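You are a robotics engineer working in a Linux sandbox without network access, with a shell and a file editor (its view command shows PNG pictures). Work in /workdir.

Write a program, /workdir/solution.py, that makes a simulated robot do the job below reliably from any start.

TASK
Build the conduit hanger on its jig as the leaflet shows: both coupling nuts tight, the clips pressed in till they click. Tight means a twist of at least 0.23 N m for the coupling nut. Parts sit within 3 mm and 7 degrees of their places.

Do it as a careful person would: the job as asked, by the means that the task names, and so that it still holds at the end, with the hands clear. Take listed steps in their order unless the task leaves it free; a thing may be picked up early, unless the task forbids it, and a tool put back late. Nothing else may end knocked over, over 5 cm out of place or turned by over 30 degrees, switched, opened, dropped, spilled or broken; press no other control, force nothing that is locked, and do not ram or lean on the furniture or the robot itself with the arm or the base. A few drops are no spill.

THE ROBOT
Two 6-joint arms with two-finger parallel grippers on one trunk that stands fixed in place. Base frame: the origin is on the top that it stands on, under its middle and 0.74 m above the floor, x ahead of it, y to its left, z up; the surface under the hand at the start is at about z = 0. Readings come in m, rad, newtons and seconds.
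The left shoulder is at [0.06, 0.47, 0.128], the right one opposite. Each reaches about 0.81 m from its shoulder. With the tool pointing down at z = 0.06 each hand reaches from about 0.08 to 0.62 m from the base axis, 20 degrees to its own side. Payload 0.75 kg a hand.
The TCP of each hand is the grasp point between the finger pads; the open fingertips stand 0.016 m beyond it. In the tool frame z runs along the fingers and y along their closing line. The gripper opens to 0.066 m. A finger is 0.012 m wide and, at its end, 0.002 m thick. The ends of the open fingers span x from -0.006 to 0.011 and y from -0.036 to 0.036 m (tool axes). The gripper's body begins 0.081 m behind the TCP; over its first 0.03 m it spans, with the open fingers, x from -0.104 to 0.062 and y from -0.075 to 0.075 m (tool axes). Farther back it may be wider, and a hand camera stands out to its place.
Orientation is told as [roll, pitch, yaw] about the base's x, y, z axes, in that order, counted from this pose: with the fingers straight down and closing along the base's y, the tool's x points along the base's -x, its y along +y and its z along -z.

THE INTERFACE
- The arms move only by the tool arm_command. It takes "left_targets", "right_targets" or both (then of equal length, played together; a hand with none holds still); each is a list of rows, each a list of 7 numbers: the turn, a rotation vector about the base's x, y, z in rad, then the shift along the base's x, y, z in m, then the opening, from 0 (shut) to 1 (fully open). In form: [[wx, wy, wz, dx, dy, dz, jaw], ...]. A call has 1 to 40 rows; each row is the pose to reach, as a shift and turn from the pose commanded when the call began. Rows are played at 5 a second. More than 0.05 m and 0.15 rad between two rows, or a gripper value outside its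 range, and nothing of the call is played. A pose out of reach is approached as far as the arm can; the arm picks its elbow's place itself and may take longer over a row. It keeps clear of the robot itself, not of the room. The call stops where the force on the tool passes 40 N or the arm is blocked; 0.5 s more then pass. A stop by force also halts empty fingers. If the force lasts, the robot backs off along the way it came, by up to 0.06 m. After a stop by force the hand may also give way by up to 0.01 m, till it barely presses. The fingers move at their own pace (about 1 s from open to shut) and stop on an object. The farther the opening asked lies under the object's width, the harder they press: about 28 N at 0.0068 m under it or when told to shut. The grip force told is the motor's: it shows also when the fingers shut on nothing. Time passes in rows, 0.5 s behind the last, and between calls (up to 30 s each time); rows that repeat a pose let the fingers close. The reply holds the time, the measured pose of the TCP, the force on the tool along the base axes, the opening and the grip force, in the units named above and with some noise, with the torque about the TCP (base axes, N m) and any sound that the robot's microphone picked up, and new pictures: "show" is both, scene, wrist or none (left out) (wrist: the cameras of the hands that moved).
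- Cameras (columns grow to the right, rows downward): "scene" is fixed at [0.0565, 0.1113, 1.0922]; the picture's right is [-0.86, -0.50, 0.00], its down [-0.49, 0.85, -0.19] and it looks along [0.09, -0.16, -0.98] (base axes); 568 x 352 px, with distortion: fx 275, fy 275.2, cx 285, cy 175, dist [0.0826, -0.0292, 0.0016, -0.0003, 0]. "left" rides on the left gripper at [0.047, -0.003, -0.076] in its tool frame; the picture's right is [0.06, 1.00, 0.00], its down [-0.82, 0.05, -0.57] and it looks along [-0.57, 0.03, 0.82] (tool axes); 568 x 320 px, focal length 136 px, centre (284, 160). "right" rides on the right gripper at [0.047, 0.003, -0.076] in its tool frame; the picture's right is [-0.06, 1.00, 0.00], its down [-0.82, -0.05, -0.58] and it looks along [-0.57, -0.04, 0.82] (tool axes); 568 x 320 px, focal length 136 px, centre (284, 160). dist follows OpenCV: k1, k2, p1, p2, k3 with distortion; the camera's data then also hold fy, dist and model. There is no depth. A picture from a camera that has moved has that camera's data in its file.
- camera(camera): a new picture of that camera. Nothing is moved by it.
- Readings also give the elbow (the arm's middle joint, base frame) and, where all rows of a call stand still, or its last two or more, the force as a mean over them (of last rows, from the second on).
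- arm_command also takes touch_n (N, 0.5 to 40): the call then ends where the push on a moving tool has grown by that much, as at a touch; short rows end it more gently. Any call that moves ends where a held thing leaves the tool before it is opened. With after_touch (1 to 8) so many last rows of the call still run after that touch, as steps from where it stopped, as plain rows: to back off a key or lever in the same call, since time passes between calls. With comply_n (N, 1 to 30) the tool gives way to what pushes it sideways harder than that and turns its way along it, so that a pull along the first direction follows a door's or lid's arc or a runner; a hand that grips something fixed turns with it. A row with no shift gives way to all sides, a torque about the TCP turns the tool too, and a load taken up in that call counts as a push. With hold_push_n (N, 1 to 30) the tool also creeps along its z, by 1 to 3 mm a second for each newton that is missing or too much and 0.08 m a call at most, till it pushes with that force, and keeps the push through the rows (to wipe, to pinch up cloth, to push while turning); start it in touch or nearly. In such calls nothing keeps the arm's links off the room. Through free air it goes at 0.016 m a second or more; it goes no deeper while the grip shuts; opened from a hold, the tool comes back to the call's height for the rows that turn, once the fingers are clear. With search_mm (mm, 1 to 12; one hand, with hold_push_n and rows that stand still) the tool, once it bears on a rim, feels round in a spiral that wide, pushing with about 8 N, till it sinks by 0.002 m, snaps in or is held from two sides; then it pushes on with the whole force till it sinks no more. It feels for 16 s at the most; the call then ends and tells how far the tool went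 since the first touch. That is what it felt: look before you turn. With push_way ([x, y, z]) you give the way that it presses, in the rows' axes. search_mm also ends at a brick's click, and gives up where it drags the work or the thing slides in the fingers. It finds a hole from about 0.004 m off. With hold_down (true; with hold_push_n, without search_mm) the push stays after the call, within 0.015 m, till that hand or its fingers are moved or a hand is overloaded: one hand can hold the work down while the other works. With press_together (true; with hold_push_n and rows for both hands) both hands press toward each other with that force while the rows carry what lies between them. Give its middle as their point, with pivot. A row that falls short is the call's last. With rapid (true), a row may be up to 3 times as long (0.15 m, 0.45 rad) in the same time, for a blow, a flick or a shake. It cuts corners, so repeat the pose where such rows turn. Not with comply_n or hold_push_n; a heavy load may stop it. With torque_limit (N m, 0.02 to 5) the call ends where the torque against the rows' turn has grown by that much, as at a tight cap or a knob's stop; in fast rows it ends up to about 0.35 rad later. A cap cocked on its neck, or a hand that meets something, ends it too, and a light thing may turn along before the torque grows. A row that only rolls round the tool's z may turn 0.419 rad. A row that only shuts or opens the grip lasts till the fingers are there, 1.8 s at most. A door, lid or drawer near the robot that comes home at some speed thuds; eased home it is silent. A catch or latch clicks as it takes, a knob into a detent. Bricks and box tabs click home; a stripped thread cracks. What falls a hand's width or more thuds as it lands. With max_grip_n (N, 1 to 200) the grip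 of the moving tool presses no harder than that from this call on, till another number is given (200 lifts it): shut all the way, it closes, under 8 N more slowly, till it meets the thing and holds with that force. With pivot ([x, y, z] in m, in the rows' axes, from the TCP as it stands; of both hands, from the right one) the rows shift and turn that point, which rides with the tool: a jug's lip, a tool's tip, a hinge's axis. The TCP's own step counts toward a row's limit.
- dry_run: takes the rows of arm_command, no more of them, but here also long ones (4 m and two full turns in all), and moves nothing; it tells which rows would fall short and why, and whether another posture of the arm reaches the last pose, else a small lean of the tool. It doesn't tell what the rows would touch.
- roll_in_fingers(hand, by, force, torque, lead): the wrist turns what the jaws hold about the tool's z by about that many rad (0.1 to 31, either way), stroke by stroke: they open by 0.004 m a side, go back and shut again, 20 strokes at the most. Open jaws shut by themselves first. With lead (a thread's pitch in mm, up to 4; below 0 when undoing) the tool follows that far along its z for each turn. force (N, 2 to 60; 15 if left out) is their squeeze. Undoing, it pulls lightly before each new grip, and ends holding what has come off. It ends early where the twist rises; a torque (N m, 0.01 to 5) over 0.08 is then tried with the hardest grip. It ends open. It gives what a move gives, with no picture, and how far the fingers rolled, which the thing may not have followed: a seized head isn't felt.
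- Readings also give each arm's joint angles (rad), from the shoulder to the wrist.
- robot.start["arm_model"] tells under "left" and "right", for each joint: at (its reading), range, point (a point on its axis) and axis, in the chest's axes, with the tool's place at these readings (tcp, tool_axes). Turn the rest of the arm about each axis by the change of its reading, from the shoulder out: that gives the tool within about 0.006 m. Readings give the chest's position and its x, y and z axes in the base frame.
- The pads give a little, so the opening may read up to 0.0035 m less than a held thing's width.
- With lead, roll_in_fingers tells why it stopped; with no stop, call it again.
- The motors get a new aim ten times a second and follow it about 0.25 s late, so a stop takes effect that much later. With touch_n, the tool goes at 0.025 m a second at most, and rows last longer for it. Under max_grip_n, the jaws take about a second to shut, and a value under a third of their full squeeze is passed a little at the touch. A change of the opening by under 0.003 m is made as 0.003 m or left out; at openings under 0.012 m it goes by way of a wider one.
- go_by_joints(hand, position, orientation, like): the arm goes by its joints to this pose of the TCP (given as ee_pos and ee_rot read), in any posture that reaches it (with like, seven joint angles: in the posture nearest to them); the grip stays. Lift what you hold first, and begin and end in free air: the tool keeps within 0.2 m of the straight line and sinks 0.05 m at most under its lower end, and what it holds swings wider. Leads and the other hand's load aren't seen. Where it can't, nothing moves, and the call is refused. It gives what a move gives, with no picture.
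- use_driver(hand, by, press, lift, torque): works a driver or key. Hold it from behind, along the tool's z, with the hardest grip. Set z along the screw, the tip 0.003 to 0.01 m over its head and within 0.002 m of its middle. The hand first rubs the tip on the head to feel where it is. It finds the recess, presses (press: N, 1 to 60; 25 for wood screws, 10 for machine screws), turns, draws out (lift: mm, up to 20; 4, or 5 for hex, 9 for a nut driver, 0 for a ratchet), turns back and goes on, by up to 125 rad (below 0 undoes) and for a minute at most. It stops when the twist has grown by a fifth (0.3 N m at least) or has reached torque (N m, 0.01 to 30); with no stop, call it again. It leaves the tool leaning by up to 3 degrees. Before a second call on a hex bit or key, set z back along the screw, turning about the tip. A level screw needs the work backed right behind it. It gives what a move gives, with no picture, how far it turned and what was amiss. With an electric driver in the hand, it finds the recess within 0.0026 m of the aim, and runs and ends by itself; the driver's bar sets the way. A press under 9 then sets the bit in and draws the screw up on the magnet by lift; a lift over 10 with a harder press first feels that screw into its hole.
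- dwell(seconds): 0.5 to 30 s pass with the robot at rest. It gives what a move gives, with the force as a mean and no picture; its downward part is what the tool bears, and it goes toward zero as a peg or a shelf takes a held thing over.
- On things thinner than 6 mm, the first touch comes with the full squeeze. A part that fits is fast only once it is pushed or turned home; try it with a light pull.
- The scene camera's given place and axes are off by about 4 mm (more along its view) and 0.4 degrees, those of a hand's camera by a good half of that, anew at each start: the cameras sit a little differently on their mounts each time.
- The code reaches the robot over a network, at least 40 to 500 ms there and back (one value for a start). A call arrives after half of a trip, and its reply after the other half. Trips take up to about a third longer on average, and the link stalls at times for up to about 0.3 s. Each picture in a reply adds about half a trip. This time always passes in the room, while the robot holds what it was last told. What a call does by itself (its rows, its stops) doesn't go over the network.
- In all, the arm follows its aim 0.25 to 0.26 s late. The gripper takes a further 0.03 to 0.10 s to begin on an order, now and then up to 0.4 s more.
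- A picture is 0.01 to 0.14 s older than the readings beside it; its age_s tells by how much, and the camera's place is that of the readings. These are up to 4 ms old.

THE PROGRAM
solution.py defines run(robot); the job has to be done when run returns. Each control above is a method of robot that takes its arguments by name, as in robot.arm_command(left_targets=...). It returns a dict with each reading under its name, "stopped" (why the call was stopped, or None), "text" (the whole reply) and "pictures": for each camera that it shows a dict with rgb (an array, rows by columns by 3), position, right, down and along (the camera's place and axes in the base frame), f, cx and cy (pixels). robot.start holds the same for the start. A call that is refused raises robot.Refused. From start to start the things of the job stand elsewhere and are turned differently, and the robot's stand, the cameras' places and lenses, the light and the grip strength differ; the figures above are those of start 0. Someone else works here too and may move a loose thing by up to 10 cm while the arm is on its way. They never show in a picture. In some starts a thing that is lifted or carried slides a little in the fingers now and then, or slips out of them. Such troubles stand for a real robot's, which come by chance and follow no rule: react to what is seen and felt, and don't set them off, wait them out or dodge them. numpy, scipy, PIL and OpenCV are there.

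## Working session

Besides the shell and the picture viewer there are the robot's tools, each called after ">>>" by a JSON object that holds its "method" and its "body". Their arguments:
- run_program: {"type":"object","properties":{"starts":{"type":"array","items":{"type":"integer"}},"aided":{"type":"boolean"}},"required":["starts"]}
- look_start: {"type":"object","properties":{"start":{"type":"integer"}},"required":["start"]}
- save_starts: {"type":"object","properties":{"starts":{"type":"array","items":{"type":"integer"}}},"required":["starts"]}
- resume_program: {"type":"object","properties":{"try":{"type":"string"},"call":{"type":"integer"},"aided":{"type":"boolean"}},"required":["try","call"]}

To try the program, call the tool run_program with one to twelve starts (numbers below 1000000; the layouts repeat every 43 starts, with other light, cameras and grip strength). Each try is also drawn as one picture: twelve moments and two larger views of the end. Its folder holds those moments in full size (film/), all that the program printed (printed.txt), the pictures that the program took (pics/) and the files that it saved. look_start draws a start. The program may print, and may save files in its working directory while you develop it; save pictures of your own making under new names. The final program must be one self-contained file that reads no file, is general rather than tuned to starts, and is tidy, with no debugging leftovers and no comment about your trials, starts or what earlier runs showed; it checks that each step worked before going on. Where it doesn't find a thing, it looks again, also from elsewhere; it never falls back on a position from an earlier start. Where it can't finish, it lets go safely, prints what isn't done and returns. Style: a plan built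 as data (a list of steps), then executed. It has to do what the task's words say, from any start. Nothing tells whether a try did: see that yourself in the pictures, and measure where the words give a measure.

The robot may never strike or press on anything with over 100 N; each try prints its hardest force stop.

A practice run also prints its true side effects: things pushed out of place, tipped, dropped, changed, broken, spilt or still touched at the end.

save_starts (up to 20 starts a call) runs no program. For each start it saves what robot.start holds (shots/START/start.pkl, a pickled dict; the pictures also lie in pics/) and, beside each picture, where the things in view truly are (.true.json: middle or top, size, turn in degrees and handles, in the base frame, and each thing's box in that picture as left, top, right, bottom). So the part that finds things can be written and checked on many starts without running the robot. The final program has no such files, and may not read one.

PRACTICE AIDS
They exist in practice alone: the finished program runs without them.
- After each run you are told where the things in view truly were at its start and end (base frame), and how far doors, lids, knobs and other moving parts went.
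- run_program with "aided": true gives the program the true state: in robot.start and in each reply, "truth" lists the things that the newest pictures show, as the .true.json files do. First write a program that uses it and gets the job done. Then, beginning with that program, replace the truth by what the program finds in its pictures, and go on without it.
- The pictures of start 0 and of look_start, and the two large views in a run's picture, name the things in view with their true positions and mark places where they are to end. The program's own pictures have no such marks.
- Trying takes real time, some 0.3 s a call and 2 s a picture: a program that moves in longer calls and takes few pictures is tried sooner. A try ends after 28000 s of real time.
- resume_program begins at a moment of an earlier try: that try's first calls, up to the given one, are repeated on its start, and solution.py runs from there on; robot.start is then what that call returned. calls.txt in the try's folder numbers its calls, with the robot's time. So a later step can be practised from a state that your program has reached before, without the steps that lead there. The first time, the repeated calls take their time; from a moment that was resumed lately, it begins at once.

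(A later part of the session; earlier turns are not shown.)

```bash
cd /workdir; cat src/c_vision.py
```

```text
# ---------------------------------------------------------------- pictures

FINGER_OUTLINE = np.array([[0, -1, 18], [10, -1, 16], [10, -3, 16], [20, -28, -37], [27, -8, -45], [27, -60, -45],
                           [29, -200, -52], [0, -200, -70], [-13, -5, -71], [-22, -6, -57]]) * MM


def soft(x):
    return 1 / (1 + np.exp(-np.clip(x, -20, 20)))


INKS = {
    'green': lambda red, blue, light: soft((-red - 0.33) / 0.06) * soft((0.4 - blue) / 0.08),
    'blue': lambda red, blue, light: soft((blue - 0.55) / 0.08) * soft((-red - 0.2) / 0.08),
    'orange': lambda red, blue, light: soft((red - 0.32 + 0.05 * np.minimum(light, 0)) / 0.05),
    'yellow': lambda red, blue, light: (soft((-blue - 0.42 + 0.55 * np.minimum(light, 0.3)) / 0.07)
                                        * soft((0.24 - red) / 0.04)),
    'dark': lambda red, blue, light: (np.maximum(soft((-light - 0.4) / 0.08) * soft((blue - red - 0.1) / 0.05),
                                                 soft((-light - 1.4) / 0.15))
                                      * soft((red + 0.38) / 0.05) * soft((0.4 - red) / 0.05)),
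    'metal': lambda red, blue, light: (soft((blue - red - 0.17) / 0.04) * soft((red + 0.36) / 0.05)
                                       * soft((0.5 - blue) / 0.05) * soft((light + 1) / 0.15)),
}


class Picture:
    """A hand camera's picture, with the camera's pose and a mask of what the fingers leave in view."""

    def __init__(self, shot, q, tool, mount, gap):
        self.rgb, self.focal, self.middle = shot['rgb'], shot['f'], np.array([shot['cx'], shot['cy']]) - 0.5
        self.size = np.array(self.rgb.shape[1::-1])
        self.q, self.pose = q, tool @ mount
        fingers = np.zeros(self.rgb.shape[:2], np.uint8)
        for way in (1, -1):
            corners = self.pixels(carry(inverse(mount), (FINGER_OUTLINE - [0, gap / 2, 0]) * [1, way, 1]))
            for patch in ([0, 1, 2, 3, 4, 9], [4, 5, 6, 7, 8, 9]):
                cv2.fillConvexPoly(fingers, cv2.convexHull(corners[patch].round().astype(np.int32)), 1)
        self.free = cv2.dilate(fingers, cv2.getStructuringElement(cv2.MORPH_ELLIPSE, (7, 7))) == 0
        colours = self.rgb[:170:2, ::2][self.free[:170:2, ::2]] + 8.0
        warmth = np.log(colours[:, 0] / colours[:, 2])
        wooden = (colours[:, 1] > 88) & (warmth > 0.15) & (warmth < 0.65)
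        self.wood = np.median(colours[wooden] if wooden.any() else colours, 0).astype(np.float32)
        self.inks = {}

    def pixels(self, points):
        return points[..., :2] / np.maximum(points[..., 2:], 1e-3) * self.focal + self.middle

    def project(self, world_points):
        return self.pixels(carry(inverse(self.pose), world_points))

    def rays(self, pixels):
        return np.c_[(pixels - self.middle) / self.focal, np.ones(len(pixels))]

    def without(self, items):
        """This picture with the outlines of some posed solids masked out."""
        hidden = np.zeros(self.free.shape, np.uint8)
        for solid, pose in items:
            points = carry(inverse(self.pose) @ pose, solid.points[::3])
            pixels = self.pixels(points[points[:, 2] > 0.01])
            if len(pixels):
                cv2.fillConvexPoly(hidden, cv2.convexHull(pixels.round().astype(np.int32)), 1)
        rest = copy.copy(self)
        rest.free = self.free & (cv2.dilate(hidden, np.ones((5, 5), np.uint8)) == 0)
        return rest

    def shows(self, pixels, border=3):
        inside = ((pixels > border) & (pixels < self.size - 1 - border)).all(1)
        column, row = np.clip(pixels.round(), 0, self.size - 1).astype(int).T
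        return inside & self.free[row, column]

    def tints(self):
        """Redness, blueness and lightness as log ratios to the table's wood."""
        logs = np.log((cv2.GaussianBlur(self.rgb.astype(np.float32), (0, 0), 0.6) + 8) / self.wood)
        return logs[..., 0] - logs[..., 1], logs[..., 2] - logs[..., 1], logs[..., 1]

    def edges(self):
        logs = np.log(cv2.GaussianBlur(self.rgb.astype(np.float32), (0, 0), 1.0) + 20)
        return np.sqrt(sum(cv2.Sobel(logs, -1, *way) ** 2 for way in ((1, 0), (0, 1))).mean(2)) / 8

    def ink(self, name):
        if name not in self.inks:
            self.inks[name] = (INKS[name](*self.tints()) * 255).astype(np.uint8)
        return self.inks[name]


def sampled(image, pixels):
    return cv2.remap(image, pixels.astype(np.float32), None, cv2.INTER_CUBIC,
                     borderMode=cv2.BORDER_REPLICATE).astype(np.float32)


def first_hits(items, rays):
    """Distances along camera rays to solids posed in the camera's axes."""
    first = np.full(len(rays), np.inf)
    for solid, pose in items:
        back = inverse(pose)
        first = np.minimum(first, solid.hit(back[:3, 3], rays @ back[:3, :3].T))
    return first


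def visible_edges(picture, item, scene, spacing=2.0):
    """Edge points of one solid in the camera's axes, their normals in the picture, and the side that it fills."""
    solid, pose = item
    to_eye = inverse(pose)[:3, 3] - solid.points
    faces1, faces2 = (to_eye * solid.n1).sum(1) > 0, (to_eye * solid.n2).sum(1) > 0
    chosen = np.nonzero((faces1 != faces2) | (faces1 & solid.sharp))[0]
    points = carry(pose, solid.points[chosen])
    pixels = picture.pixels(points)
    runs = picture.pixels(points + solid.runs[chosen] @ pose[:3, :3].T) - pixels
    span = np.linalg.norm(runs, axis=1)
    keep = (points[:, 2] > 0.02) & (solid.rank[chosen] < span / spacing) & picture.shows(pixels)
    points, pixels, normals = points[keep], pixels[keep], runs[keep, ::-1] * [1, -1] / span[keep, None]
    keep = first_hits(scene, points) > 1 - 0.5 * MM / np.linalg.norm(points, axis=1)
    points, pixels, normals = points[keep], pixels[keep], normals[keep]
    filled = []
    for way in (-0.8, 0.8):
        rays = picture.rays(pixels + way * normals)
        own = first_hits([item], rays)
        filled.append(np.isfinite(own) * 1.0)
    return points, normals, filled[0] - filled[1]


class Evidence:
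    """For each visible edge point of some solids: how it moves with their pose, and the picture across it."""

    STEP = 0.5

    def __init__(self, pictures, members, pose, others, spread):
        found = []
        for picture in pictures:
            back = inverse(picture.pose)
            items = [(solid, back @ pose @ offset) for solid, offset in members]
            scene = items + [(solid, back @ place) for solid, place in others]
            edges = [visible_edges(picture, item, scene) for item in items]
            points, normals, sides = (np.concatenate(column) for column in zip(*edges))
            if len(points) > 3:
                pull = np.c_[normals, -(normals * points[:, :2]).sum(1) / points[:, 2]] * picture.focal / points[:, 2:]
                pull = pull @ picture.pose[:3, :3].T
                slopes = np.c_[np.cross(carry(picture.pose, points) - pose[:3, 3], pull), pull]
                inks = np.concatenate([[solid.ink] * len(edge[0]) for (solid, _), edge in zip(members, edges)])
                found.append((picture, picture.pixels(points), normals, sides, inks, slopes))
        self.count = sum(len(entry[1]) for entry in found)
        if self.count:
            self.slopes = np.vstack([entry[5] for entry in found])
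            self.outer = np.concatenate([entry[3] for entry in found]) != 0
            self.doubt = np.sqrt(np.percentile(((self.slopes @ spread) * self.slopes).sum(1), 90))
            self.reach = np.clip(np.ceil(2.5 * self.doubt), 2, 14)
            self.offsets = np.arange(-self.reach, self.reach + 0.1, self.STEP)
            columns = zip(*(self.profiles(*entry[:5]) for entry in found))
            self.contrast, self.strength, self.weight = (np.concatenate(column) for column in columns)

    def profiles(self, picture, pixels, normals, sides, inks):
        offsets = np.arange(-self.reach - 1.5, self.reach + 1.6, self.STEP)
        lines = pixels[:, None] + normals[:, None] * offsets[:, None]
        along = (normals[:, ::-1] * [1, -1])[:, None]
        colours = sum(sampled(picture.rgb, lines + k * along) for k in (-1, 0, 1)) / 3
        contrast = np.linalg.norm(colours[:, 4:-2] - colours[:, 2:-4], axis=2)
        strength = contrast ** 2 / (contrast ** 2 + 18 ** 2)
        for name in set(inks):
            rows = (inks == name) & (sides != 0)
            if rows.any():
                ink = sampled(picture.ink(name), lines[rows]) / 255
                fall = (ink[:, :-6] - ink[:, 6:]) * sides[rows, None]
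                strength[rows] *= np.clip(0.6 + fall, 0.3, 1) if name == 'metal' else np.clip(0.15 + fall, 0.05, 1)
        strength *= picture.shows(lines[:, 3:-3].reshape(-1, 2), 0).reshape(strength.shape)
        distance, index = cKDTree(pixels).query(pixels, 8, distance_upper_bound=3.2)
        index = index.clip(0, len(pixels) - 1)
        apart = abs(((pixels[index] - pixels[:, None]) * normals[:, None]).sum(2))
        parallel = abs((normals[index] * normals[:, None]).sum(2)) > 0.9
        crowded = (np.isfinite(distance) & parallel & (apart > 0.5) & (apart < 2.2)).any(1)
        return contrast, strength, np.where(sides != 0, np.where(crowded, 0.5, 1.0), np.where(crowded, 0.05, 0.4))

    def search(self, home, spread, rng):
        """The step that lays most edge points on edges of the picture, by narrowing random trials."""
        stiffness, mean, cover = np.linalg.inv(spread), home, spread * 1.5
        rows = rng.permutation(self.count)[:300]
        for blur in (self.doubt / 2.5, self.doubt / 4, self.doubt / 8, 0.3, 0.2):
            gain = ndimage.gaussian_filter1d(self.strength[rows], max(blur, 0.2) / self.STEP, axis=1, mode='constant')
            gain = np.pad(gain * (self.weight[rows, None] * (1 + blur) * self.count / len(rows)), ((0, 0), (1, 1)))
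            steps = mean + rng.normal(size=(700, 6)) @ np.linalg.cholesky(cover).T
            cells = ((steps @ self.slopes[rows].T + self.reach) / self.STEP + 1.5).astype(int).clip(0, gain.shape[1] - 1)
            merit = gain[np.arange(len(rows)), cells].sum(1) - (((steps - home) @ stiffness) * (steps - home)).sum(1)
            best = steps[np.argsort(-merit)[:25]]
            mean, cover = best[:8].mean(0), np.cov(best.T) + 0.15 * cover
        return mean

    def settle(self, home, spread):
        """Least squares onto the nearest edges: the step, its information and the share of edges that agree."""
        c, rows = self.contrast, np.arange(self.count)
        peak = np.pad((c[:, 1:-1] >= c[:, :-2]) & (c[:, 1:-1] > c[:, 2:]), ((0, 0), (1, 1)))
        k = (self.strength * peak * np.exp(-0.5 * (self.offsets / 1.1) ** 2)).argmax(1).clip(1, c.shape[1] - 2)
        before, top, after = c[rows, k - 1], c[rows, k], c[rows, k + 1]
        seen = self.offsets[k] + self.STEP * np.clip((before - after) / np.minimum(2 * (before - 2 * top + after), -1e-6),
                                                     -0.5, 0.5)
        trust, stiffness, step = self.strength[rows, k] * peak[rows, k], np.linalg.inv(spread), np.zeros(6)
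        for width in (1.0, 0.6, 0.45, 0.45):
            agree = trust / (1 + ((seen - self.slopes @ step) / width) ** 2)
            weights = agree * self.weight / 0.7 ** 2
            information = self.slopes.T @ (self.slopes * weights[:, None])
            step = np.linalg.solve(information + stiffness, self.slopes.T @ (weights * seen) + stiffness @ home)
        return step, information, (agree * self.weight).sum() / self.weight.sum()


class Fit:
    """The pose of a rigid group of solids that best matches the pictures, near a guess with a given spread."""

    def __init__(self, pictures, members, guess, spread, others=()):
        self.pose, self.information, self.support, self.count = guess, np.zeros((6, 6)), 0.0, 0
        rng, window = np.random.default_rng(0), spread
        for stage in range(4):
            evidence = Evidence(pictures, members, self.pose, others, window)
            if evidence.count < 8:
                self.support = 0.0
                break
            home = step_to(guess, self.pose)
            if stage < 2 and evidence.doubt > 0.7:
                step = evidence.search(home if stage == 0 else np.zeros(6), window, rng)
                window = window * min(0.5, max(0.25, 0.6 / evidence.doubt)) ** 2
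            else:
                step, self.information, self.support = evidence.settle(home, spread)
                self.count, window = evidence.count, window * 1e-2
            self.pose = nudged(self.pose, step)
        self.spread = np.linalg.inv(self.information + np.linalg.inv(spread))


def spread_of(tilt, turn, slide, rise):
    """A covariance from doubts in degrees and millimetres."""
    return np.diag(np.r_[np.array([tilt, tilt, turn]) * DEG, np.array([slide, slide, rise]) * MM] ** 2)


def spread_about(spread, axes, pivot, point):
    """A covariance given in some axes and about a pivot, as one in the base's axes about another point."""
    lever = np.kron(np.eye(2), axes)
    lever[3:, :3] = np.cross(axes.T, point - pivot).T
    return lever @ spread @ lever.T


class Patch:
    """A square of a level plane as several pictures show it in one ink, to try silhouettes against."""

    def __init__(self, pictures, ink, centre, half, cell=MM):
        self.centre, self.cell, self.half = np.asarray(centre), cell, round(half / cell)
        steps = np.arange(-self.half, self.half + 1) * cell
        places = (self.centre + np.dstack([*np.meshgrid(steps, steps), np.zeros((len(steps),) * 2)])).reshape(-1, 3)
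        self.views, self.shape = [], (fft.next_fast_len(len(steps), True),) * 2
        for picture in pictures:
            pixels = picture.project(places)
            shown = picture.shows(pixels).reshape(len(steps), -1).astype(np.float32)
            if shown.mean() > 0.1:
                inked = sampled(picture.ink(ink), pixels.reshape(*shown.shape, 2)) / 255
                self.views.append((picture.pose[:3, 3], fft.rfft2(np.array([inked * shown, shown]), self.shape)))

    def silhouette(self, eye, items, half):
        mask = np.zeros((2 * half + 1,) * 2, np.uint8)
        for solid, pose in items:
            for prism in solid.prisms:
                rays = carry(pose, np.array(prism.rings)) - eye
                hits = eye + rays * (self.centre[2] - eye[2]) / np.minimum(rays[..., 2:], -1e-3)
                low, high = (((hits - self.centre)[..., :2] / self.cell + half) * 8).round().astype(np.int32)
                for face in [low, high, *np.stack([low, high, np.roll(high, 1, 0), np.roll(low, 1, 0)], 1)]:
                    cv2.fillPoly(mask, [face], 1, shift=3)
        return mask

    def match(self, members, pose, reach):
        """The level shift of solids that best covers the ink and leaves a band around them bare: (merit, pose)."""
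        steps = round(reach / self.cell)
        spectra = np.zeros((2, 2, self.shape[0], self.shape[1] // 2 + 1), np.complex64)
        for eye, images in self.views:
            inside = self.silhouette(eye, [(solid, pose @ offset) for solid, offset in members], self.half - steps)
            band = cv2.dilate(inside, np.ones((2 * max(2, round(4 * MM / self.cell)) + 1,) * 2, np.uint8)) - inside
            spectra += fft.rfft2(np.float32([inside, band]), self.shape).conj()[:, None] * images
        (ink, area), (band_ink, band_area) = fft.irfft2(spectra, self.shape)[..., :2 * steps + 1, :2 * steps + 1]
        merit = 1.3 * ink / (area + 0.3 * area.max() + 1) - band_ink / (band_area + 1)
        row, column = np.array(np.unravel_index(merit.argmax(), merit.shape)) - steps
        return merit.max(), shift(column * self.cell, row * self.cell) @ pose
```

```bash
cd /workdir; cat src/d_arm.py src/e_grips.py
```

```text
# ---------------------------------------------------------------- one arm

FULL_GAP = 66 * MM
AIM_NOISE = np.array([1.0, 1.2, 1.6, 2.5, 2.5, 3.0]) * 1e-3
ERROR_DOUBT = np.r_[[0.035] * 3, [0.05] * 3, [0.004] * 3, [1.6 * MM] * 3, 0.001, 0.001]
POSTURE_DOUBT = spread_of(0.1, 0.1, 0.4, 0.4)


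class Arm:
    """Moves one arm in true coordinates, making up for its joints' friction and for the errors of its readings."""

    def __init__(self, robot, side):
        self.robot, self.side = robot, side
        self.errors = np.zeros(len(ERROR_DOUBT))
        self.extra_lead, self.opening, self.aim = np.zeros((2, 6)), FULL_GAP, None
        self.held, self.grasp, self.shunned = None, np.eye(4), []
        self.take(robot.start)
        shot = robot.start['pictures'][side]
        axes = Rotation.from_matrix(np.array([shot['right'], shot['down'], shot['along']]).T).as_matrix()
        self.told_mount = inverse(forward(self.q, side)) @ frame(axes, shot['position'])

    def take(self, reply):
        """Keep a reply's readings; the tool's pose is read more finely than the joints, so it sharpens them."""
        self.reply, self.gap, flip = reply, reply[self.side + '_finger_gap'], -SIDE[self.side]
        q = np.array(reply[self.side + '_joint angles'])[[0, 1, 3, 4, 5, 6]] * [flip, 1, 1, flip, 1, flip]
        read = frame(Rotation.from_euler('xyz', reply[self.side + '_ee_rot']).as_matrix() @ FINGERS_DOWN,
                     reply[self.side + '_ee_pos'])
        weights = np.array([1, 1, 1, 10, 10, 10.0])
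        self.q = q + np.linalg.lstsq(np.vstack([jacobian(q, self.side) * weights[:, None], np.eye(6)]),
                                     np.r_[step_to(read, forward(q, self.side)) * weights, np.zeros(6)], rcond=None)[0]

    def offsets(self, q, errors):
        return errors[:6] + np.r_[0, errors[12:], 0, 0, 0] * (gravity_torques(q, self.side) - [0, 6, 4, 0, 0, 0])

    def tool_at(self, q, errors):
        return forward(q + self.offsets(q, errors), self.side)

    def mount(self, errors):
        return nudged(self.told_mount, errors[6:12])

    def camera_at(self, q, errors):
        return self.tool_at(q, errors) @ self.mount(errors)

    @property
    def push(self):
        """The upward force on the tool, friction included."""
        return self.reply[self.side + '_wrist_force'][2]

    @property
    def twist(self):
        """The torque against a right-handed roll of the tool."""
        return -self.pose[:3, 2] @ self.reply[self.side + '_wrist_torque']

    @property
    def pose(self):
        return self.tool_at(self.q, self.errors)

    def joints(self, pose):
        q = joints_for(pose, self.side)
        return q - self.offsets(q, self.errors)

    def leads(self, q):
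        """How far the aim must lie ahead of each joint to move it down (first row) or up (second row)."""
        g = gravity_torques(q, self.side)
        sag = np.array([0, -3.5 - 2.3 * g[1], -1.5 * g[2], -10 * g[3], -5 * g[4], 0])
        friction = np.array([1.8, 7.5 + 1.35 * abs(g[1]), 6.0, 1.5, 3.0, 1.5])
        return np.array([sag - friction, sag + friction]) * 1e-3 + self.extra_lead

    def anchor(self):
        """Make the commanded pose known, in free air."""
        self.aim = self.q + self.leads(self.q).mean(0)
        pose = forward(self.aim, self.side)
        turn = Rotation.from_matrix(pose[:3, :3] @ FINGERS_DOWN).as_euler('xyz')
        self.take(self.robot.go_by_joints(hand=self.side, position=list(pose[:3, 3]), orientation=list(turn)))

    def play(self, aims, **options):
        """Command these joint aims, one row each, or more where they lie too far apart."""
        poses = [forward(self.aim, self.side)]
        for before, after in zip([self.aim] + aims, aims):
            step = step_to(forward(after, self.side), poses[-1])
            widest = 0.14 if abs(after - before)[:5].any() else 0.4
            count = int(max(length(step[:3]) / widest, length(step[3:]) / 0.045)) + 1
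            poses += [forward(before + (after - before) * (k + 1) / count, self.side) for k in range(count)]
        for first in range(0, len(poses) - 1, 40):
            rows = [[*step_to(pose, poses[first]), self.opening / FULL_GAP] for pose in poses[first + 1:first + 41]]
            last = first + 41 >= len(poses)
            self.take(self.robot.arm_command(**{self.side + '_targets': rows}, **(options if last else {})))
            if self.reply['stopped'] or 'out of reach' in self.reply['text']:
                self.aim = self.q.copy()
                return False
        self.aim = aims[-1]
        return True

    def follow(self, path, rest=3, learn=True, **options):
        """Run through joint targets with the aim led by what friction and weight need; learn from the miss."""
        aims, before, lead, ways = [], self.q, self.aim - self.q, np.zeros(6, int)
        for q in path:
            moving, leads = abs(q - before) > 0.15 * AIM_NOISE, self.leads(q)
            ways = np.where(moving, np.sign(q - before), ways).astype(int)
            lead = np.where(ways > 0, leads[1], np.where(ways < 0, leads[0], np.clip(lead, *np.sort(leads, 0))))
            aims.append(q + lead)
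            before = np.where(moving, q, before)
        done = self.play(aims + aims[-1:] * rest, **options)
        if done and learn and rest > 1:
            miss = (path[-1] - self.q) * (ways != 0)
            sure = miss ** 2 / (miss ** 2 + (2.5 * AIM_NOISE) ** 2)
            for row, way in enumerate((-1, 1)):
                self.extra_lead[row] += miss * np.where(ways == way, 0.25 + 0.65 * sure, 0.1 + 0.6 * sure)
        return done

    def line(self, goal, start=None, pace=20 * MM):
        """Joint targets along the straight way to a pose."""
        start = self.pose if start is None else start
        step = step_to(goal, start)
        count = int(max(length(step[3:]) / pace, length(step[:3]) / 0.1)) + 1
        path = [self.joints(nudged(start, step * (k + 1) / count)) for k in range(count)]
        if np.isnan(path).any():
            raise Trouble('a straight move leaves the reach')
        return path

    def swing(self, start, goal):
        """Joint targets along the straight way in joint space."""
        poses = [forward(start + (goal - start) * t, self.side) for t in np.linspace(0, 1, 9)]
        steps = np.array([step_to(b, a) for a, b in zip(poses, poses[1:])])
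        count = int(8 * max(np.linalg.norm(steps[:, :3], axis=1).max() / 0.13,
                            np.linalg.norm(steps[:, 3:], axis=1).max() / 0.038)) + 1
        return [start + (goal - start) * (k + 1) / count for k in range(count)]

    def set_jaws(self, opening, **options):
        self.opening = float(np.clip(opening, 0, FULL_GAP))
        self.play([self.aim], **options)

    def picture(self):
        """What the hand's camera shows now; the last reply's picture serves if it has one."""
        shot = self.reply['pictures'].get(self.side)
        if shot is None:
            self.play([self.aim], show='wrist')
            shot = self.reply['pictures'][self.side]
        return Picture(shot, self.q, self.pose, self.mount(self.errors), self.gap)


class Calibration:
    """Finds both arms' reading errors and the jig's place from the jig's poses as the cameras saw them."""

    def __init__(self, arms, jig):
        self.arms, self.first_jig, self.sightings = list(arms), jig, []
        self.doubt = np.r_[ERROR_DOUBT, ERROR_DOUBT, 0.1, 0.03, 0.03]
        self.values, self.spread, self.jig = np.zeros(len(self.doubt)), np.diag(self.doubt ** 2), jig

    def errors(self, values, arm):
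        return values[:-3].reshape(2, -1)[self.arms.index(arm)]

    def jig_at(self, values):
        return nudged(self.first_jig, np.r_[0, 0, values[-3:], 0])

    def in_camera(self, values, arm, q):
        return inverse(arm.camera_at(q, self.errors(values, arm))) @ self.jig_at(values)

    def expected_spread(self, arm, picture, point):
        """How far the jig may seem displaced from here, as a step about the given point."""
        def seen(values):
            return picture.pose @ self.in_camera(values, arm, picture.q) @ inverse(self.jig) @ shift(*point)
        slopes = np.array([step_to(seen(self.values + d), seen(self.values)) / 1e-5
                           for d in np.eye(len(self.values)) * 1e-5]).T
        return slopes @ self.spread @ slopes.T + posture_spread(picture, point)

    def add(self, arm, picture, fit, offset):
        """Take in a fit of something that sits at this offset on the jig."""
        unsure = np.linalg.inv(fit.information + np.eye(6)) * 2 + posture_spread(picture, fit.pose[:3, 3])
        self.sightings.append((arm, picture.q, picture.pose, fit.pose, offset, np.linalg.cholesky(np.linalg.inv(unsure)).T))

        def misfit(values):
            misses = [weight @ step_to(camera @ self.in_camera(values, who, q) @ place, seen)
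                      for who, q, camera, seen, place, weight in self.sightings]
            return np.r_[np.concatenate([m / (1 + m @ m / 60) ** 0.25 for m in misses]), values / self.doubt]
        result = least_squares(misfit, self.values, x_scale=self.doubt, max_nfev=6)
        self.values, self.spread = result.x, np.linalg.inv(result.jac.T @ result.jac)
        self.jig = self.jig_at(self.values)
        for each in self.arms:
            each.errors = self.errors(self.values, each)


def posture_spread(picture, point):
    """The camera's own unsteadiness, as a step about a point that it looks at."""
    return spread_about(POSTURE_DOUBT, np.eye(3), picture.pose[:3, 3], point)


# ---------------------------------------------------------------- the hand and its grips

TIP, PAD_MIDDLE, PAD_HALF = 17.7 * MM, 3.4 * MM, 5.9 * MM
SPARE_GAP, BACK_OFF = 14 * MM, 45 * MM
PITCHES = np.radians([0, 15, -15, 30, -30, 37, -37, 45, -45, 53, -53, -60])


def spread_over(*ranges):
    """A grid of points from (first, last, count) ranges."""
    return np.array(list(itertools.product(*(np.linspace(*r) for r in ranges))))


def finger_points():
    """Points on both shut fingers, which taper toward their tips."""
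    points = np.vstack([spread_over((-2.5 - 16 * t, 9.2 + 13 * t, 3), (6 * t, 2 + 22 * t, 2), (17.7 - 63 * t, 0, 1))
                        for t in (0, 0.1, 0.2, 0.35, 0.5, 0.7, 1)]) * MM + [0, 1e-6, 0]
    return np.vstack([points, points * [1, -1, 1]])


FINGERS = finger_points()
PALM = np.vstack([spread_over((-24, 30, 4), (-66, 66, 8), (-50, 0, 1)),
                  spread_over((-45, 64, 6), (-75, 75, 8), (-81, 0, 1)),
                  spread_over((-109, -65, 3), (-45, 45, 6), (-98, 0, 1)),
                  spread_over((-109, 64, 2), (-45, 45, 5), (-120, -150, 2)),
                  spread_over((-45, 45, 2), (-75, 75, 2), (-110, -140, 2)),
                  spread_over((-50, 50, 2), (-45, 45, 3), (-175, -245, 3))]) * MM
FINGER_BALLS = np.array([[1, 4, -24, 15], [1, -4, -24, 15], [2, 20, -90, 17], [2, -20, -90, 17]]) * MM
PALM_BALLS = np.array([[35, 0, -90, 14], [-76, 0, -122, 22], [3, 70, -83, 1], [3, -70, -83, 1], [-4, 0, -161, 37],
                       [-16, 0, -108, 36]]) * MM


def placed(tools, points):
    """Tool-frame points for a stack of tool poses."""
    return points @ tools[:, :3, :3].transpose(0, 2, 1) + tools[:, None, :3, 3]


def opened(points, gaps):
    """Points on the shut fingers, moved apart for each gap."""
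    return points + np.sign(points) * [0, 0.5, 0] * np.reshape(gaps, (-1, 1, 1))


def turns_about_z(count):
    return [rot_z(2 * np.pi * k / count) for k in range(count)]


class Kind:
    """A sort of part: how it can rest on a level top, which turns leave it the same, and how it can be gripped.

    A pinch is (index of the rest, turn of the closing line in degrees, then in mm: width, height of the fingertips,
    offset from the part's middle, and last a cost). Each gives a grip at every pitch of the hand. Skewed pinches
    hold the part less surely; they only serve to fetch it out of a tight corner.
    """

    def __init__(self, name, rests, turns, pinches, fetching=(), either_way_up=False, steepest=46, threaded=False,
                 floor=0.0):
        self.name, self.solid, self.threaded, self.floor = name, SOLIDS[name], threaded, floor
        self.rests = [self.resting(turn) for turn in rests]
        flips = [np.eye(3), rot_x(np.pi)] if either_way_up else [np.eye(3)]
        middle = shift(*self.solid.centre)
        self.twins = np.array([middle @ frame(turn @ flip) @ inverse(middle)
                               for turn in turns_about_z(turns) for flip in flips])
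        skewed = [(rest, turn, self.extent(rest, turn), low, 0, 3.0) for rest, low in fetching for turn in range(15, 180, 15)]
        grips = [(inverse(self.rests[pinch[0]]) @ frame(rot_z(pinch[1] * DEG)) @ self.grip(pinch[3] * MM, pinch[4] * MM, pitch, yaw),
                  pinch[2] * MM, pinch[5], pinch[0] if pinch in skewed else -1)
                 for pinch in pinches + skewed if pinch[2] < 59 for pitch in PITCHES for yaw in (0, np.pi)]
        if threaded:
            grips.append((tool_pose([0, 0, 16 * MM + TIP], np.pi / 2), 17 * MM, 0.0, -1))
        self.grips, self.widths, self.costs, self.only_rest = (np.array(column) for column in zip(*grips))
        self.finishing = (-self.grips[:, 2, 2] > np.cos(steepest * DEG)) & (self.only_rest < 0)
        if threaded:
            self.finishing[:-1] = False
        self.skin = self.solid.points[self.solid.rank < 150 / len(self.solid.points)]

    def resting(self, turn):
        place = -turn @ self.solid.centre
        return frame(turn, [place[0], place[1], -(self.solid.corners @ turn.T)[:, 2].min()])

    def rest_of(self, pose):
        """The index of the rest that a pose is nearest to."""
        return np.argmax([(rest[2, :3] @ (pose @ self.twins)[:, 2, :3].T).max() for rest in self.rests])

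    def extent(self, rest, turn):
        return 2 * abs(carry(frame(rot_z(-turn * DEG)) @ self.rests[rest], self.solid.corners)[:, 1]).max() / MM

    @staticmethod
    def grip(low, offset, pitch, yaw):
        """The tool's pose with the lower corner of its fingertips at this height, closing along y."""
        turn = tool_pose([0, 0, 0], yaw, pitch)
        corner = PAD_MIDDLE - PAD_HALF * np.clip(pitch / (30 * DEG), -1, 1)
        lowest = carry(turn, [[PAD_MIDDLE + way * PAD_HALF, 0, TIP] for way in (1, -1)])[:, 2].min()
        return shift(offset - carry(turn, [corner, 0, TIP])[0], 0, low - lowest) @ turn


def clip_kind(name, radius):
    middle = radius + 10.7
    offset = middle - SOLIDS[name].centre[2] / MM
    return Kind(name, [np.eye(3), rot_y(np.pi / 2) @ rot_z(np.pi / 2), rot_y(np.pi / 2), rot_x(np.pi)], 2,
                [(0, 0, 22, 9.7, 0, 0.0), (0, 90, 2 * radius, middle - 7, 0, 0.3), (1, 0, 2 * radius, 4, offset, 0.0),
                 (1, 0, 2 * radius, 11, offset, 0.5), (2, 0, 22, 8, -6, 0.3), (3, 90, 2 * radius, 3, 0, 0.3)],
                [(1, 6)])


KINDS = {kind.name: kind for kind in (
    Kind('bolt', [np.eye(3), rot_y(94.8 * DEG)], 6, [(0, 0, 10, 27, 0, 0.0), (0, 30, 10, 27, 0, 0.0),
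                                                     (1, 0, 10, 1.5, 6, 0.3)]),
    Kind('square washer', [np.eye(3)], 4, [(0, 0, 41, 1.5, 0, 0.0)], either_way_up=True, floor=14 * MM),
    Kind('strut', [np.eye(3)], 2, [(0, 0, 41, 7, 0, 0.0), (0, 0, 41, 7, 18, 2.0)]),
    Kind('saddle washer', [np.eye(3), rot_y(np.pi / 2), rot_x(np.pi), rot_x(np.pi / 2)], 2,
         [(0, 0, 52, 5, 0, 0.0), (0, 90, 40, 11.8, 0, 0.3), (1, 0, 52, 18, 0, 0.3), (2, 0, 52, 2, 0, 0.3),
          (3, 90, 40, 36, 0, 0.5)], [(0, 5)]),
    Kind('coupling nut', [np.eye(3), rot_y(np.pi / 2)], 6, [(0, 90, 17, 14, 0, 0.0), (1, 0, 19.6, 2, 0, 0.0)], [(1, 2)],
         either_way_up=True, threaded=True),
    clip_kind('small clip', 15.5), clip_kind('large clip', 19))}
STOCK = {name: 1 if name == 'strut' else 2 for name in KINDS}
```

```bash
cd /workdir; cat src/f_bench.py src/g_looking.py
```

```text
# ---------------------------------------------------------------- what stands on the table

CELL, MAP_CORNER, MAP_SHAPE = 2 * MM, np.array([-0.3, -0.85]), (600, 850)
PLACES = (np.moveaxis(np.indices(MAP_SHAPE), 0, -1) * CELL + MAP_CORNER).astype(np.float32)
CLUTTER_HEIGHT = 15 * MM


def cells(points):
    index = ((points[..., :2] - MAP_CORNER) / CELL + 0.5).astype(int)
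    return index[..., 0].clip(0, MAP_SHAPE[0] - 1), index[..., 1].clip(0, MAP_SHAPE[1] - 1)


def widened(image, radius):
    size = 2 * round(radius / CELL) + 1
    return cv2.dilate(image, cv2.getStructuringElement(cv2.MORPH_ELLIPSE, (size, size)))


def footprint(points):
    """A map of the points' convex hull."""
    mask = np.zeros(MAP_SHAPE, np.uint8)
    cv2.fillConvexPoly(mask, cv2.convexHull(np.stack(cells(points)[::-1], 1).astype(np.int32)), 1)
    return mask > 0


def rooms(points, *maps):
    """The least height of each set of points over each height map."""
    index = np.ravel_multi_index(cells(points), MAP_SHAPE)
    return [(points[..., 2] - heights.take(index)).min(-1) for heights in maps]


class Part:
    def __init__(self, kind, pose):
        self.kind, self.pose, self.fitted, self.studied = kind, pose, False, False

    @property
    def middle(self):
        return carry(self.pose, self.kind.solid.centre)

    @property
    def item(self):
        return self.kind.solid, self.pose


class Relief:
    """Height maps of the obstacles, widened by little, more and much."""

    def __init__(self, bench, without=None):
        heights = np.zeros(MAP_SHAPE, np.float32)
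        for solid, pose in bench.items(without) + bench.board():
            for prism in solid.prisms:
                corners = carry(pose, np.vstack(prism.rings))
                mask = footprint(corners)
                heights[mask] = np.maximum(heights[mask], corners[:, 2].max())
        self.tight, self.roomy, self.wide = (np.maximum(widened(heights, r * MM), bench.tall) for r in (2, 8, 16))
        self.doubtful = np.maximum(self.roomy, bench.clutter * np.float32(CLUTTER_HEIGHT))

    def cost(self, tools, gaps):
        """For tool poses: nothing in the open, more near obstacles, infinite where the hand would touch."""
        touching, near, unsure = rooms(placed(tools, opened(FINGERS, gaps)), self.tight, self.roomy, self.doubtful)
        palm_touching, palm_near, palm_unsure = rooms(placed(tools, PALM), self.roomy, self.wide, self.doubtful)
        cost = 0.5 * (near < 0.7 * MM) + 0.5 * (palm_near < 14 * MM) + 1.0 * (unsure < 0.7 * MM) + (palm_unsure < 8 * MM)
        return np.where((touching > 0.7 * MM) & (palm_touching > 6 * MM), cost, np.inf)


class Bench:
    """What is known of the table: the jig, the parts, the leaflet and where other things lie."""

    def __init__(self):
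        self.jig, self.parts, self.leaflet = None, [], None
        self.tall, self.clutter = np.zeros(MAP_SHAPE, np.float32), np.zeros(MAP_SHAPE, bool)
        self.misleading = np.zeros(MAP_SHAPE, bool)

    def board(self):
        return [] if self.jig is None else [(BOARD, self.jig)]

    def pockets(self):
        return [] if self.jig is None else [(POCKET, self.jig @ shift(x)) for x in (-HALF_SPAN, HALF_SPAN)]

    def items(self, without=None):
        return self.pockets() + [part.item for part in self.parts if part is not without]

    def known_things(self, without=None):
        """Everything that may be masked out of a picture when a part is looked for."""
        tabs = [(TAB, self.jig @ shift(x * MM)) for x in (-173, 173)]
        labels = [(LABEL, self.jig @ shift(y=y * MM)) for y in (-29, 29)]
        return self.items(without) + tabs + labels + [(LEAFLET, self.leaflet)] + OWN_BODY

    def stand_leaflet(self, pose):
        """The leaflet stands like a tent, with its ridge along the y of its pose."""
        across, along = np.moveaxis(abs((PLACES - pose[:2, 3]) @ pose[:2, :2]), -1, 0) / MM
        heights = LEAFLET_HEIGHT * MM * (1 - across / (LEAFLET_DEPTH / 2)) * (along < LEAFLET_WIDTH / 2)
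        self.leaflet, self.tall = pose, widened(heights.clip(0).astype(np.float32), 14 * MM)

    def free_spots(self, relief, count=9):
        """The barest places in the middle of the table, spread out."""
        taken = (relief.tight > 0) | self.clutter
        distance = ndimage.distance_transform_edt(~taken) * CELL
        spots = spread_over((0.16, 0.46, 16), (-0.34, 0.34, 35))
        merit, chosen = np.minimum(distance[cells(spots)], 0.07) - 0.06 * abs(spots[:, 1]), []
        for _ in range(count):
            chosen.append(spots[merit.argmax()])
            merit[np.linalg.norm(spots - chosen[-1], axis=1) < 0.09] = -1
        return chosen


# ---------------------------------------------------------------- which postures the arms can take

def body_room(side, tools, q, gaps):
    """About how much nearer the robot lets the hand come to the arm's foot, its upper arm and the trunk."""
    balls = np.hstack([placed(tools, opened(FINGER_BALLS[:, :3], gaps)), placed(tools, PALM_BALLS[:, :3])])
    lean, near = q[:, 1] + 0.31, balls - shoulder(side)
    upper = np.stack([np.sin(lean) * np.cos(q[:, 0]), np.sin(lean) * np.sin(q[:, 0]), np.cos(lean)], 1)[:, None]
    along = (near * upper).sum(2, keepdims=True).clip(0, length(UPPER_ARM))
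    ahead, aside = near[..., 0].clip(0), abs(near[..., 1])
    out = np.max([ahead, aside, (ahead + aside) / np.sqrt(2)], 0) - 0.115
    distances = [np.maximum(out, 0.25 * out + balls[..., 2] - 0.095), np.linalg.norm(near - along * upper, axis=2) - 0.055,
                 np.linalg.norm(balls[..., :2], axis=2) - 0.059]
    return (np.min(distances, 0) - np.r_[FINGER_BALLS[:, 3], PALM_BALLS[:, 3]]).min(1)


def posture_cost(arm, tools, gaps):
    """For tool poses: nothing at ease, more near a limit of the arm, infinite beyond it."""
    q = joints_for(tools, arm.side) - arm.errors[:6]
    inward = -SIDE[arm.side] * q[:, 0]
    with np.errstate(invalid='ignore'):
        margins = np.array([(1.325 - inward) / 0.08, (inward + 1.12) / 0.08, (1.18 - q[:, 1]) / 0.1, (q[:, 2] - 0.5) / 0.4,
                            (3.0 - q[:, 2]) / 0.1, (2.6 - abs(q[:, 3])) / 0.6, (q[:, 4] - 0.3) / 0.3, (2.15 - q[:, 4]) / 0.15,
                            (2.93 - abs(q[:, 5])) / 0.3, (body_room(arm.side, tools, q, gaps) + 8 * MM) / (30 * MM),
                            (SIDE[arm.side] * tools[:, 1, 3] + 0.3) / 0.01])
        costs = np.where((margins > 0).all(0), 1.5 * ((1 - margins).clip(0) ** 2).sum(0), np.inf)
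    for tool in arm.shunned:
        costs += 4.0 * (abs((tools - tool) * [1, 1, 1, 4]).max((1, 2)) < 0.2)
    return costs


def clear_way(arm, relief, postures):
    """Whether the hand and what it holds pass freely along straight joint moves through these postures."""
    q = np.array([step for a, b in zip(postures, postures[1:])
                  for step in np.linspace(a, b, 3 + int(abs(b - a) @ [40, 40, 30, 14, 14, 8]))])
    tools = np.array([arm.tool_at(each, arm.errors) for each in q])
    gap = max(arm.gap, arm.opening)
    hand = opened(FINGERS, gap)[0]
    if arm.held:
        hand = np.vstack([hand, carry(arm.grasp, arm.held.kind.skin)])
    hand = placed(tools, np.vstack([hand, PALM]))
    room, body = rooms(hand, np.maximum(relief.wide, CLUTTER_HEIGHT))[0], body_room(arm.side, tools, q, gap)
    drifts = [np.linalg.norm((hand - hand[k])[..., :2], axis=2).max(1) for k in (0, -1)]
    needed = np.min([room[k] - 3 * MM + drift for k, drift in zip((0, -1), drifts)], 0).clip(None, 8 * MM)
    return (room > needed).all() and (body > min(0, body[0] - 2 * MM, body[-1] - 2 * MM)).all()


def route(arm, relief, goal):
    """Joint targets that lead to a pose: straight if that is free, else lifted, else by way of the open middle."""
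    start, end = arm.pose, arm.joints(goal)
    for detour, height in itertools.product((None, 0.3, 0.12), (0, 0.02, 0.04, 0.06, 0.09, 0.12, 0.16, 0.2)):
        level = min(start[2, 3], goal[2, 3]) + height
        postures = [arm.q] + [lifted(arm, pose, level - pose[2, 3]) for pose in (start, goal)] + [end]
        if detour:
            middle = arm.joints(tool_pose([0.31, detour * SIDE[arm.side], max(level, 0.14)]))
            postures.insert(2, np.r_[middle[:5], (arm.q[5] + end[5]) / 2])
        if clear_way(arm, relief, postures):
            return [q for a, b in zip(postures, postures[1:]) if abs(b - a).max() > 5e-3
                    for q in arm.swing(a, b) + [b]][:-1] or [end]
    raise Trouble('no free way for the %s arm' % arm.side)


def lifted(arm, pose, rise):
    """The posture for a pose raised straight up, or as nearly so as the arm allows."""
    inward = (np.array([0.3, 0.25 * SIDE[arm.side], 0]) - pose[:3, 3]) * [1, 1, 0]
    rise = max(rise, 0)
    poses = np.array([shift(*(UP * rise * up + inward / length(inward) * rise * across)) @ pose
                      for up in (1, 0.6, 0.3) for across in (0, 0.3, 0.6)])
    usable = np.isfinite(posture_cost(arm, poses, arm.opening))
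    return arm.joints(poses[usable.argmax()] if usable.any() else pose)


# ---------------------------------------------------------------- how to get a part to its place

REGRIP_COST = 3.0


class Choices:
    """For a part at one of several equal poses: the cost of each grip by each arm, and the tool's pose for it."""

    def __init__(self, arms, kind, poses, relief, usable=True, headroom=20 * MM):
        tools = (np.array(poses)[:, None, None] @ kind.twins[:, None] @ kind.grips).reshape(-1, len(kind.grips), 4, 4)
        level = (tools[..., 2, 2] < -np.cos(62 * DEG)) & (abs(tools[..., 2, 1]) < np.sin(24 * DEG)) & usable
        costs = np.full((len(arms), *level.shape), np.inf)
        gaps = np.broadcast_to(kind.widths + SPARE_GAP, level.shape)[level]
        near = tools[level]
        back, above = near @ shift(z=-BACK_OFF), shift(z=headroom) @ near
        reach = np.array([posture_cost(arm, np.vstack([near, back, above]), np.tile(gaps, 3)).reshape(3, -1).max(0)
                          for arm in arms])
        some = np.isfinite(reach).any(0)
        reach[:, some] += np.max([relief.cost(near[some] @ shift(z=-share * BACK_OFF), gaps[some])
                                  for share in (0, 0.5)], 0)
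        costs[:, level] = reach + 1.2 * (1 + near[:, 2, 2]) + 6 * near[:, 2, 1] ** 2
        self.costs, self.tools = costs.min(1) + kind.costs / 2, tools[costs.argmin(1), np.arange(len(kind.grips))]


class Transfer:
    """One pick and place: the arm, the part's pose in its grip, and the pose where the part is to be let go."""

    def __init__(self, arm, kind, grip, first_tool, last_tool, final):
        self.arm, self.width, self.skewed, self.final = arm, kind.widths[grip], kind.only_rest[grip] >= 0, final
        self.grasp = inverse(kind.grips[grip])
        self.source, self.target = first_tool @ self.grasp, last_tool @ self.grasp


def stages(arms, kind, spot, relief, usable):
    """The ways to put a part down at a spot between two grips."""
    for index, rest in enumerate(kind.rests[:2]):
        period = 2 * np.pi / sum((rest @ twin @ inverse(rest))[2, 2] > 0.999 for twin in kind.twins)
        for yaw in np.arange(0, period - 0.01, np.pi / (12 if kind.solid.radius > 0.1 else 6)):
            pose = frame(rot_z(yaw), [*spot, 0]) @ rest
            under = cells(carry(pose, kind.skin))
            if not relief.wide[under].any() and not relief.doubtful[under].any():
                yield Choices(arms, kind, [pose], relief, usable & np.isin(kind.only_rest, (-1, index)))


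def first_grips(arms, part, relief):
    kind = part.kind
    return Choices(arms, kind, [part.pose], relief, np.isin(kind.only_rest, (-1, kind.rest_of(part.pose))))


def next_transfer(arms, bench, part, goals, aside=False):
    """The first pick and place of the cheapest sequence that brings a part to one of its goal poses.

    With aside, that first one takes the part to a bare spot elsewhere.
    """
    kind, relief = part.kind, Relief(bench, part)
    start = first_grips(arms, part, relief)
    ends = [Choices(arms, kind, goals, relief, kind.finishing, headroom=40 * MM)]
    usable = (kind.only_rest < 0) | (start.costs.min(0) < start.costs.min() + 0.5)
    spots = ([] if aside else [part.middle[:2]]) + bench.free_spots(relief)
    for tried in range(len(spots) + 1):
        costs, onward = np.array([end.costs for end in ends]), np.r_[0, np.full(len(ends) - 1, np.inf)]
        for _ in range(4):
            holding = (costs + onward[:, None, None]).min(0)
            onward[1:] = (costs[1:] + np.where(kind.only_rest < 0, holding, np.inf)).min((1, 2)) + REGRIP_COST
        onward[0] = np.inf if aside else 0
        totals = start.costs + costs + onward[:, None, None]
        if tried == len(spots) or totals.min() <= start.costs.min() + REGRIP_COST + 0.6 * tried:
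            break
        ends += stages(arms, kind, spots[tried], relief, usable)
    if not np.isfinite(totals.min()):
        raise Trouble('no grip brings the %s to its place' % kind.name)
    end, arm, grip = np.unravel_index(totals.argmin(), totals.shape)
    return Transfer(arms[arm], kind, grip, start.tools[arm, grip], ends[end].tools[arm, grip], end == 0)


# ---------------------------------------------------------------- looking at things

ALONE = np.eye(4)
LEAST_LIKENESS = 0.55
PARKING = {side: tool_pose([0.27, 0.5 * way, 0.22]) for side, way in SIDE.items()}


def yaws_of(kind, rest, step):
    """Turns about the upright, this far apart, that make a resting part look different."""
    period = 2 * np.pi / sum((rest @ twin @ inverse(rest))[2, 2] > 0.999 for twin in kind.twins)
    return np.arange(0, period - 0.01, step)


def refit(pictures, part, doubts, bench):
    """A part's pose fitted anew, given doubts about it as for spread_of."""
    solid, (tilt, turn, slide, rise) = part.kind.solid, doubts
    spread = spread_of(min(tilt, 0.15 / solid.radius), min(turn, 0.15 / solid.radius), slide, rise)
    return Fit(pictures, [(solid, ALONE)], part.pose, spread_about(spread, np.eye(3), part.middle, part.pose[:3, 3]),
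               bench.items(part))


def patch_for(pictures, solid, place, reach):
    return Patch(pictures, solid.ink, place, 1.2 * solid.radius + reach + 18 * MM, max(MM, solid.radius / 50))


def recognise(pictures, kinds, place, reach, bench, floor=None):
    """The best of all ways that one of these kinds could rest near a place: (likeness, part)."""
    floor, solid = kinds[0].floor if floor is None else floor, max((kind.solid for kind in kinds), key=lambda s: s.radius)
    patch = patch_for(pictures, solid, [*place[:2], floor + 12 * MM], reach)
    guesses = [(*patch.match([(kind.solid, ALONE)], frame(rot_z(yaw), [*place[:2], floor]) @ rest, reach), kind)
               for kind in kinds for rest in kind.rests for yaw in yaws_of(kind, rest, min(20 * DEG, 0.008 / solid.radius))]
    results = []
    for merit, pose, kind in sorted(guesses, key=lambda guess: -guess[0])[:3]:
        fit = refit(pictures, Part(kind, pose), (0.2, 7, 1.5, 1), bench)
        results.append((merit + fit.support, Part(kind, fit.pose)))
    return max(results, key=lambda result: result[0])


def viewpoints(point):
    """Tool poses from which the hand's camera has a point in its free view, and the camera's offset from it."""
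    tools = []
    for yaw, pitch, distance, aside in itertools.product(np.arange(12) * np.pi / 6, np.radians([0, -22, 22, -42, 42]),
                                                         (0.14, 0.18, 0.24, 0.31), (0, -0.5, 0.5)):
        tools.append(tool_pose(point, yaw, pitch) @ shift(0.12 * distance - 0.047, aside * distance, 0.076 - distance))
    tools = np.array(tools)
    return tools, placed(tools, np.array([[0.047, 0, -0.076]]))[:, 0] - point


class Looker:
    """Both arms and what they know of the table; moves them safely and takes pictures."""

    def __init__(self, robot):
        self.robot, self.bench = robot, Bench()
        self.arms = [Arm(robot, side) for side in SIDE]
        for arm in self.arms:
            arm.anchor()

    def move(self, arm, path, **options):
        """Follow joint targets; if the arm is stopped, ease it off and raise Trouble."""
        if arm.follow(path, **options):
            return
        reason = arm.reply['stopped'] or 'a pose was out of reach'
        arm.follow(arm.swing(arm.q, lifted(arm, arm.pose, 15 * MM)), rest=1)
        arm.anchor()
        raise Trouble(reason)

    def travel(self, arm, goal, **options):
        """Go to a pose by a free way, with the other arm parked."""
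        for other in self.arms:
            if other is not arm and length(other.pose[:3, 3] - PARKING[other.side][:3, 3]) > 0.04:
                self.move(other, route(other, Relief(self.bench, other.held), PARKING[other.side]), rest=0)
        self.move(arm, route(arm, Relief(self.bench, arm.held), goal), **options)

    def view_costs(self, arm, point, earlier, nearest):
        tools, offsets = viewpoints(point)
        distances = np.linalg.norm(offsets, axis=1)
        ways = offsets / distances[:, None]
        costs = posture_cost(arm, tools, FULL_GAP) + 12 * distances + 5 * (distances < nearest) + 3 * (0.85 - ways[:, 2]).clip(0)
        for picture in earlier:
            before = picture.pose[:3, 3] - point
            costs += 9 * (ways @ before / length(before) - 0.75).clip(0)
        some, relief = np.isfinite(costs), Relief(self.bench)
        sights = point + offsets[some, None] * np.linspace(0.25, 1, 8)[:, None]
        costs[some] += (relief.cost(shift(z=-18 * MM) @ tools[some], FULL_GAP) + 3 * (rooms(sights, relief.tight)[0] < 0)
                        + 0.25 * abs(joints_for(tools[some], arm.side) - arm.q).max(1))
        return tools, costs

    def look_at(self, point, earlier=(), arm=None, nearest=0.0):
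        """A close picture of a point, from another side than the earlier ones: (arm, picture)."""
        arms = self.arms if arm is None else [arm]
        tools, costs = zip(*(self.view_costs(each, point, earlier, nearest) for each in arms))
        costs = np.array(costs) + [[0.6 * (length(each.pose[:3, 3] - point) > 0.25)] for each in arms]
        for which, index in zip(*np.unravel_index(np.argsort(costs, None)[:4], costs.shape)):
            if np.isfinite(costs[which, index]):
                arms[which].opening = FULL_GAP
                try:
                    self.travel(arms[which], tools[which][index], rest=2, show='wrist')
                    return arms[which], arms[which].picture()
                except Trouble:
                    continue
        raise Trouble('a place cannot be looked at')

    def two_looks(self, point, arm=None):
        arm, first = self.look_at(point, arm=arm)
        return [first, self.look_at(point, [first], arm)[1]]
```

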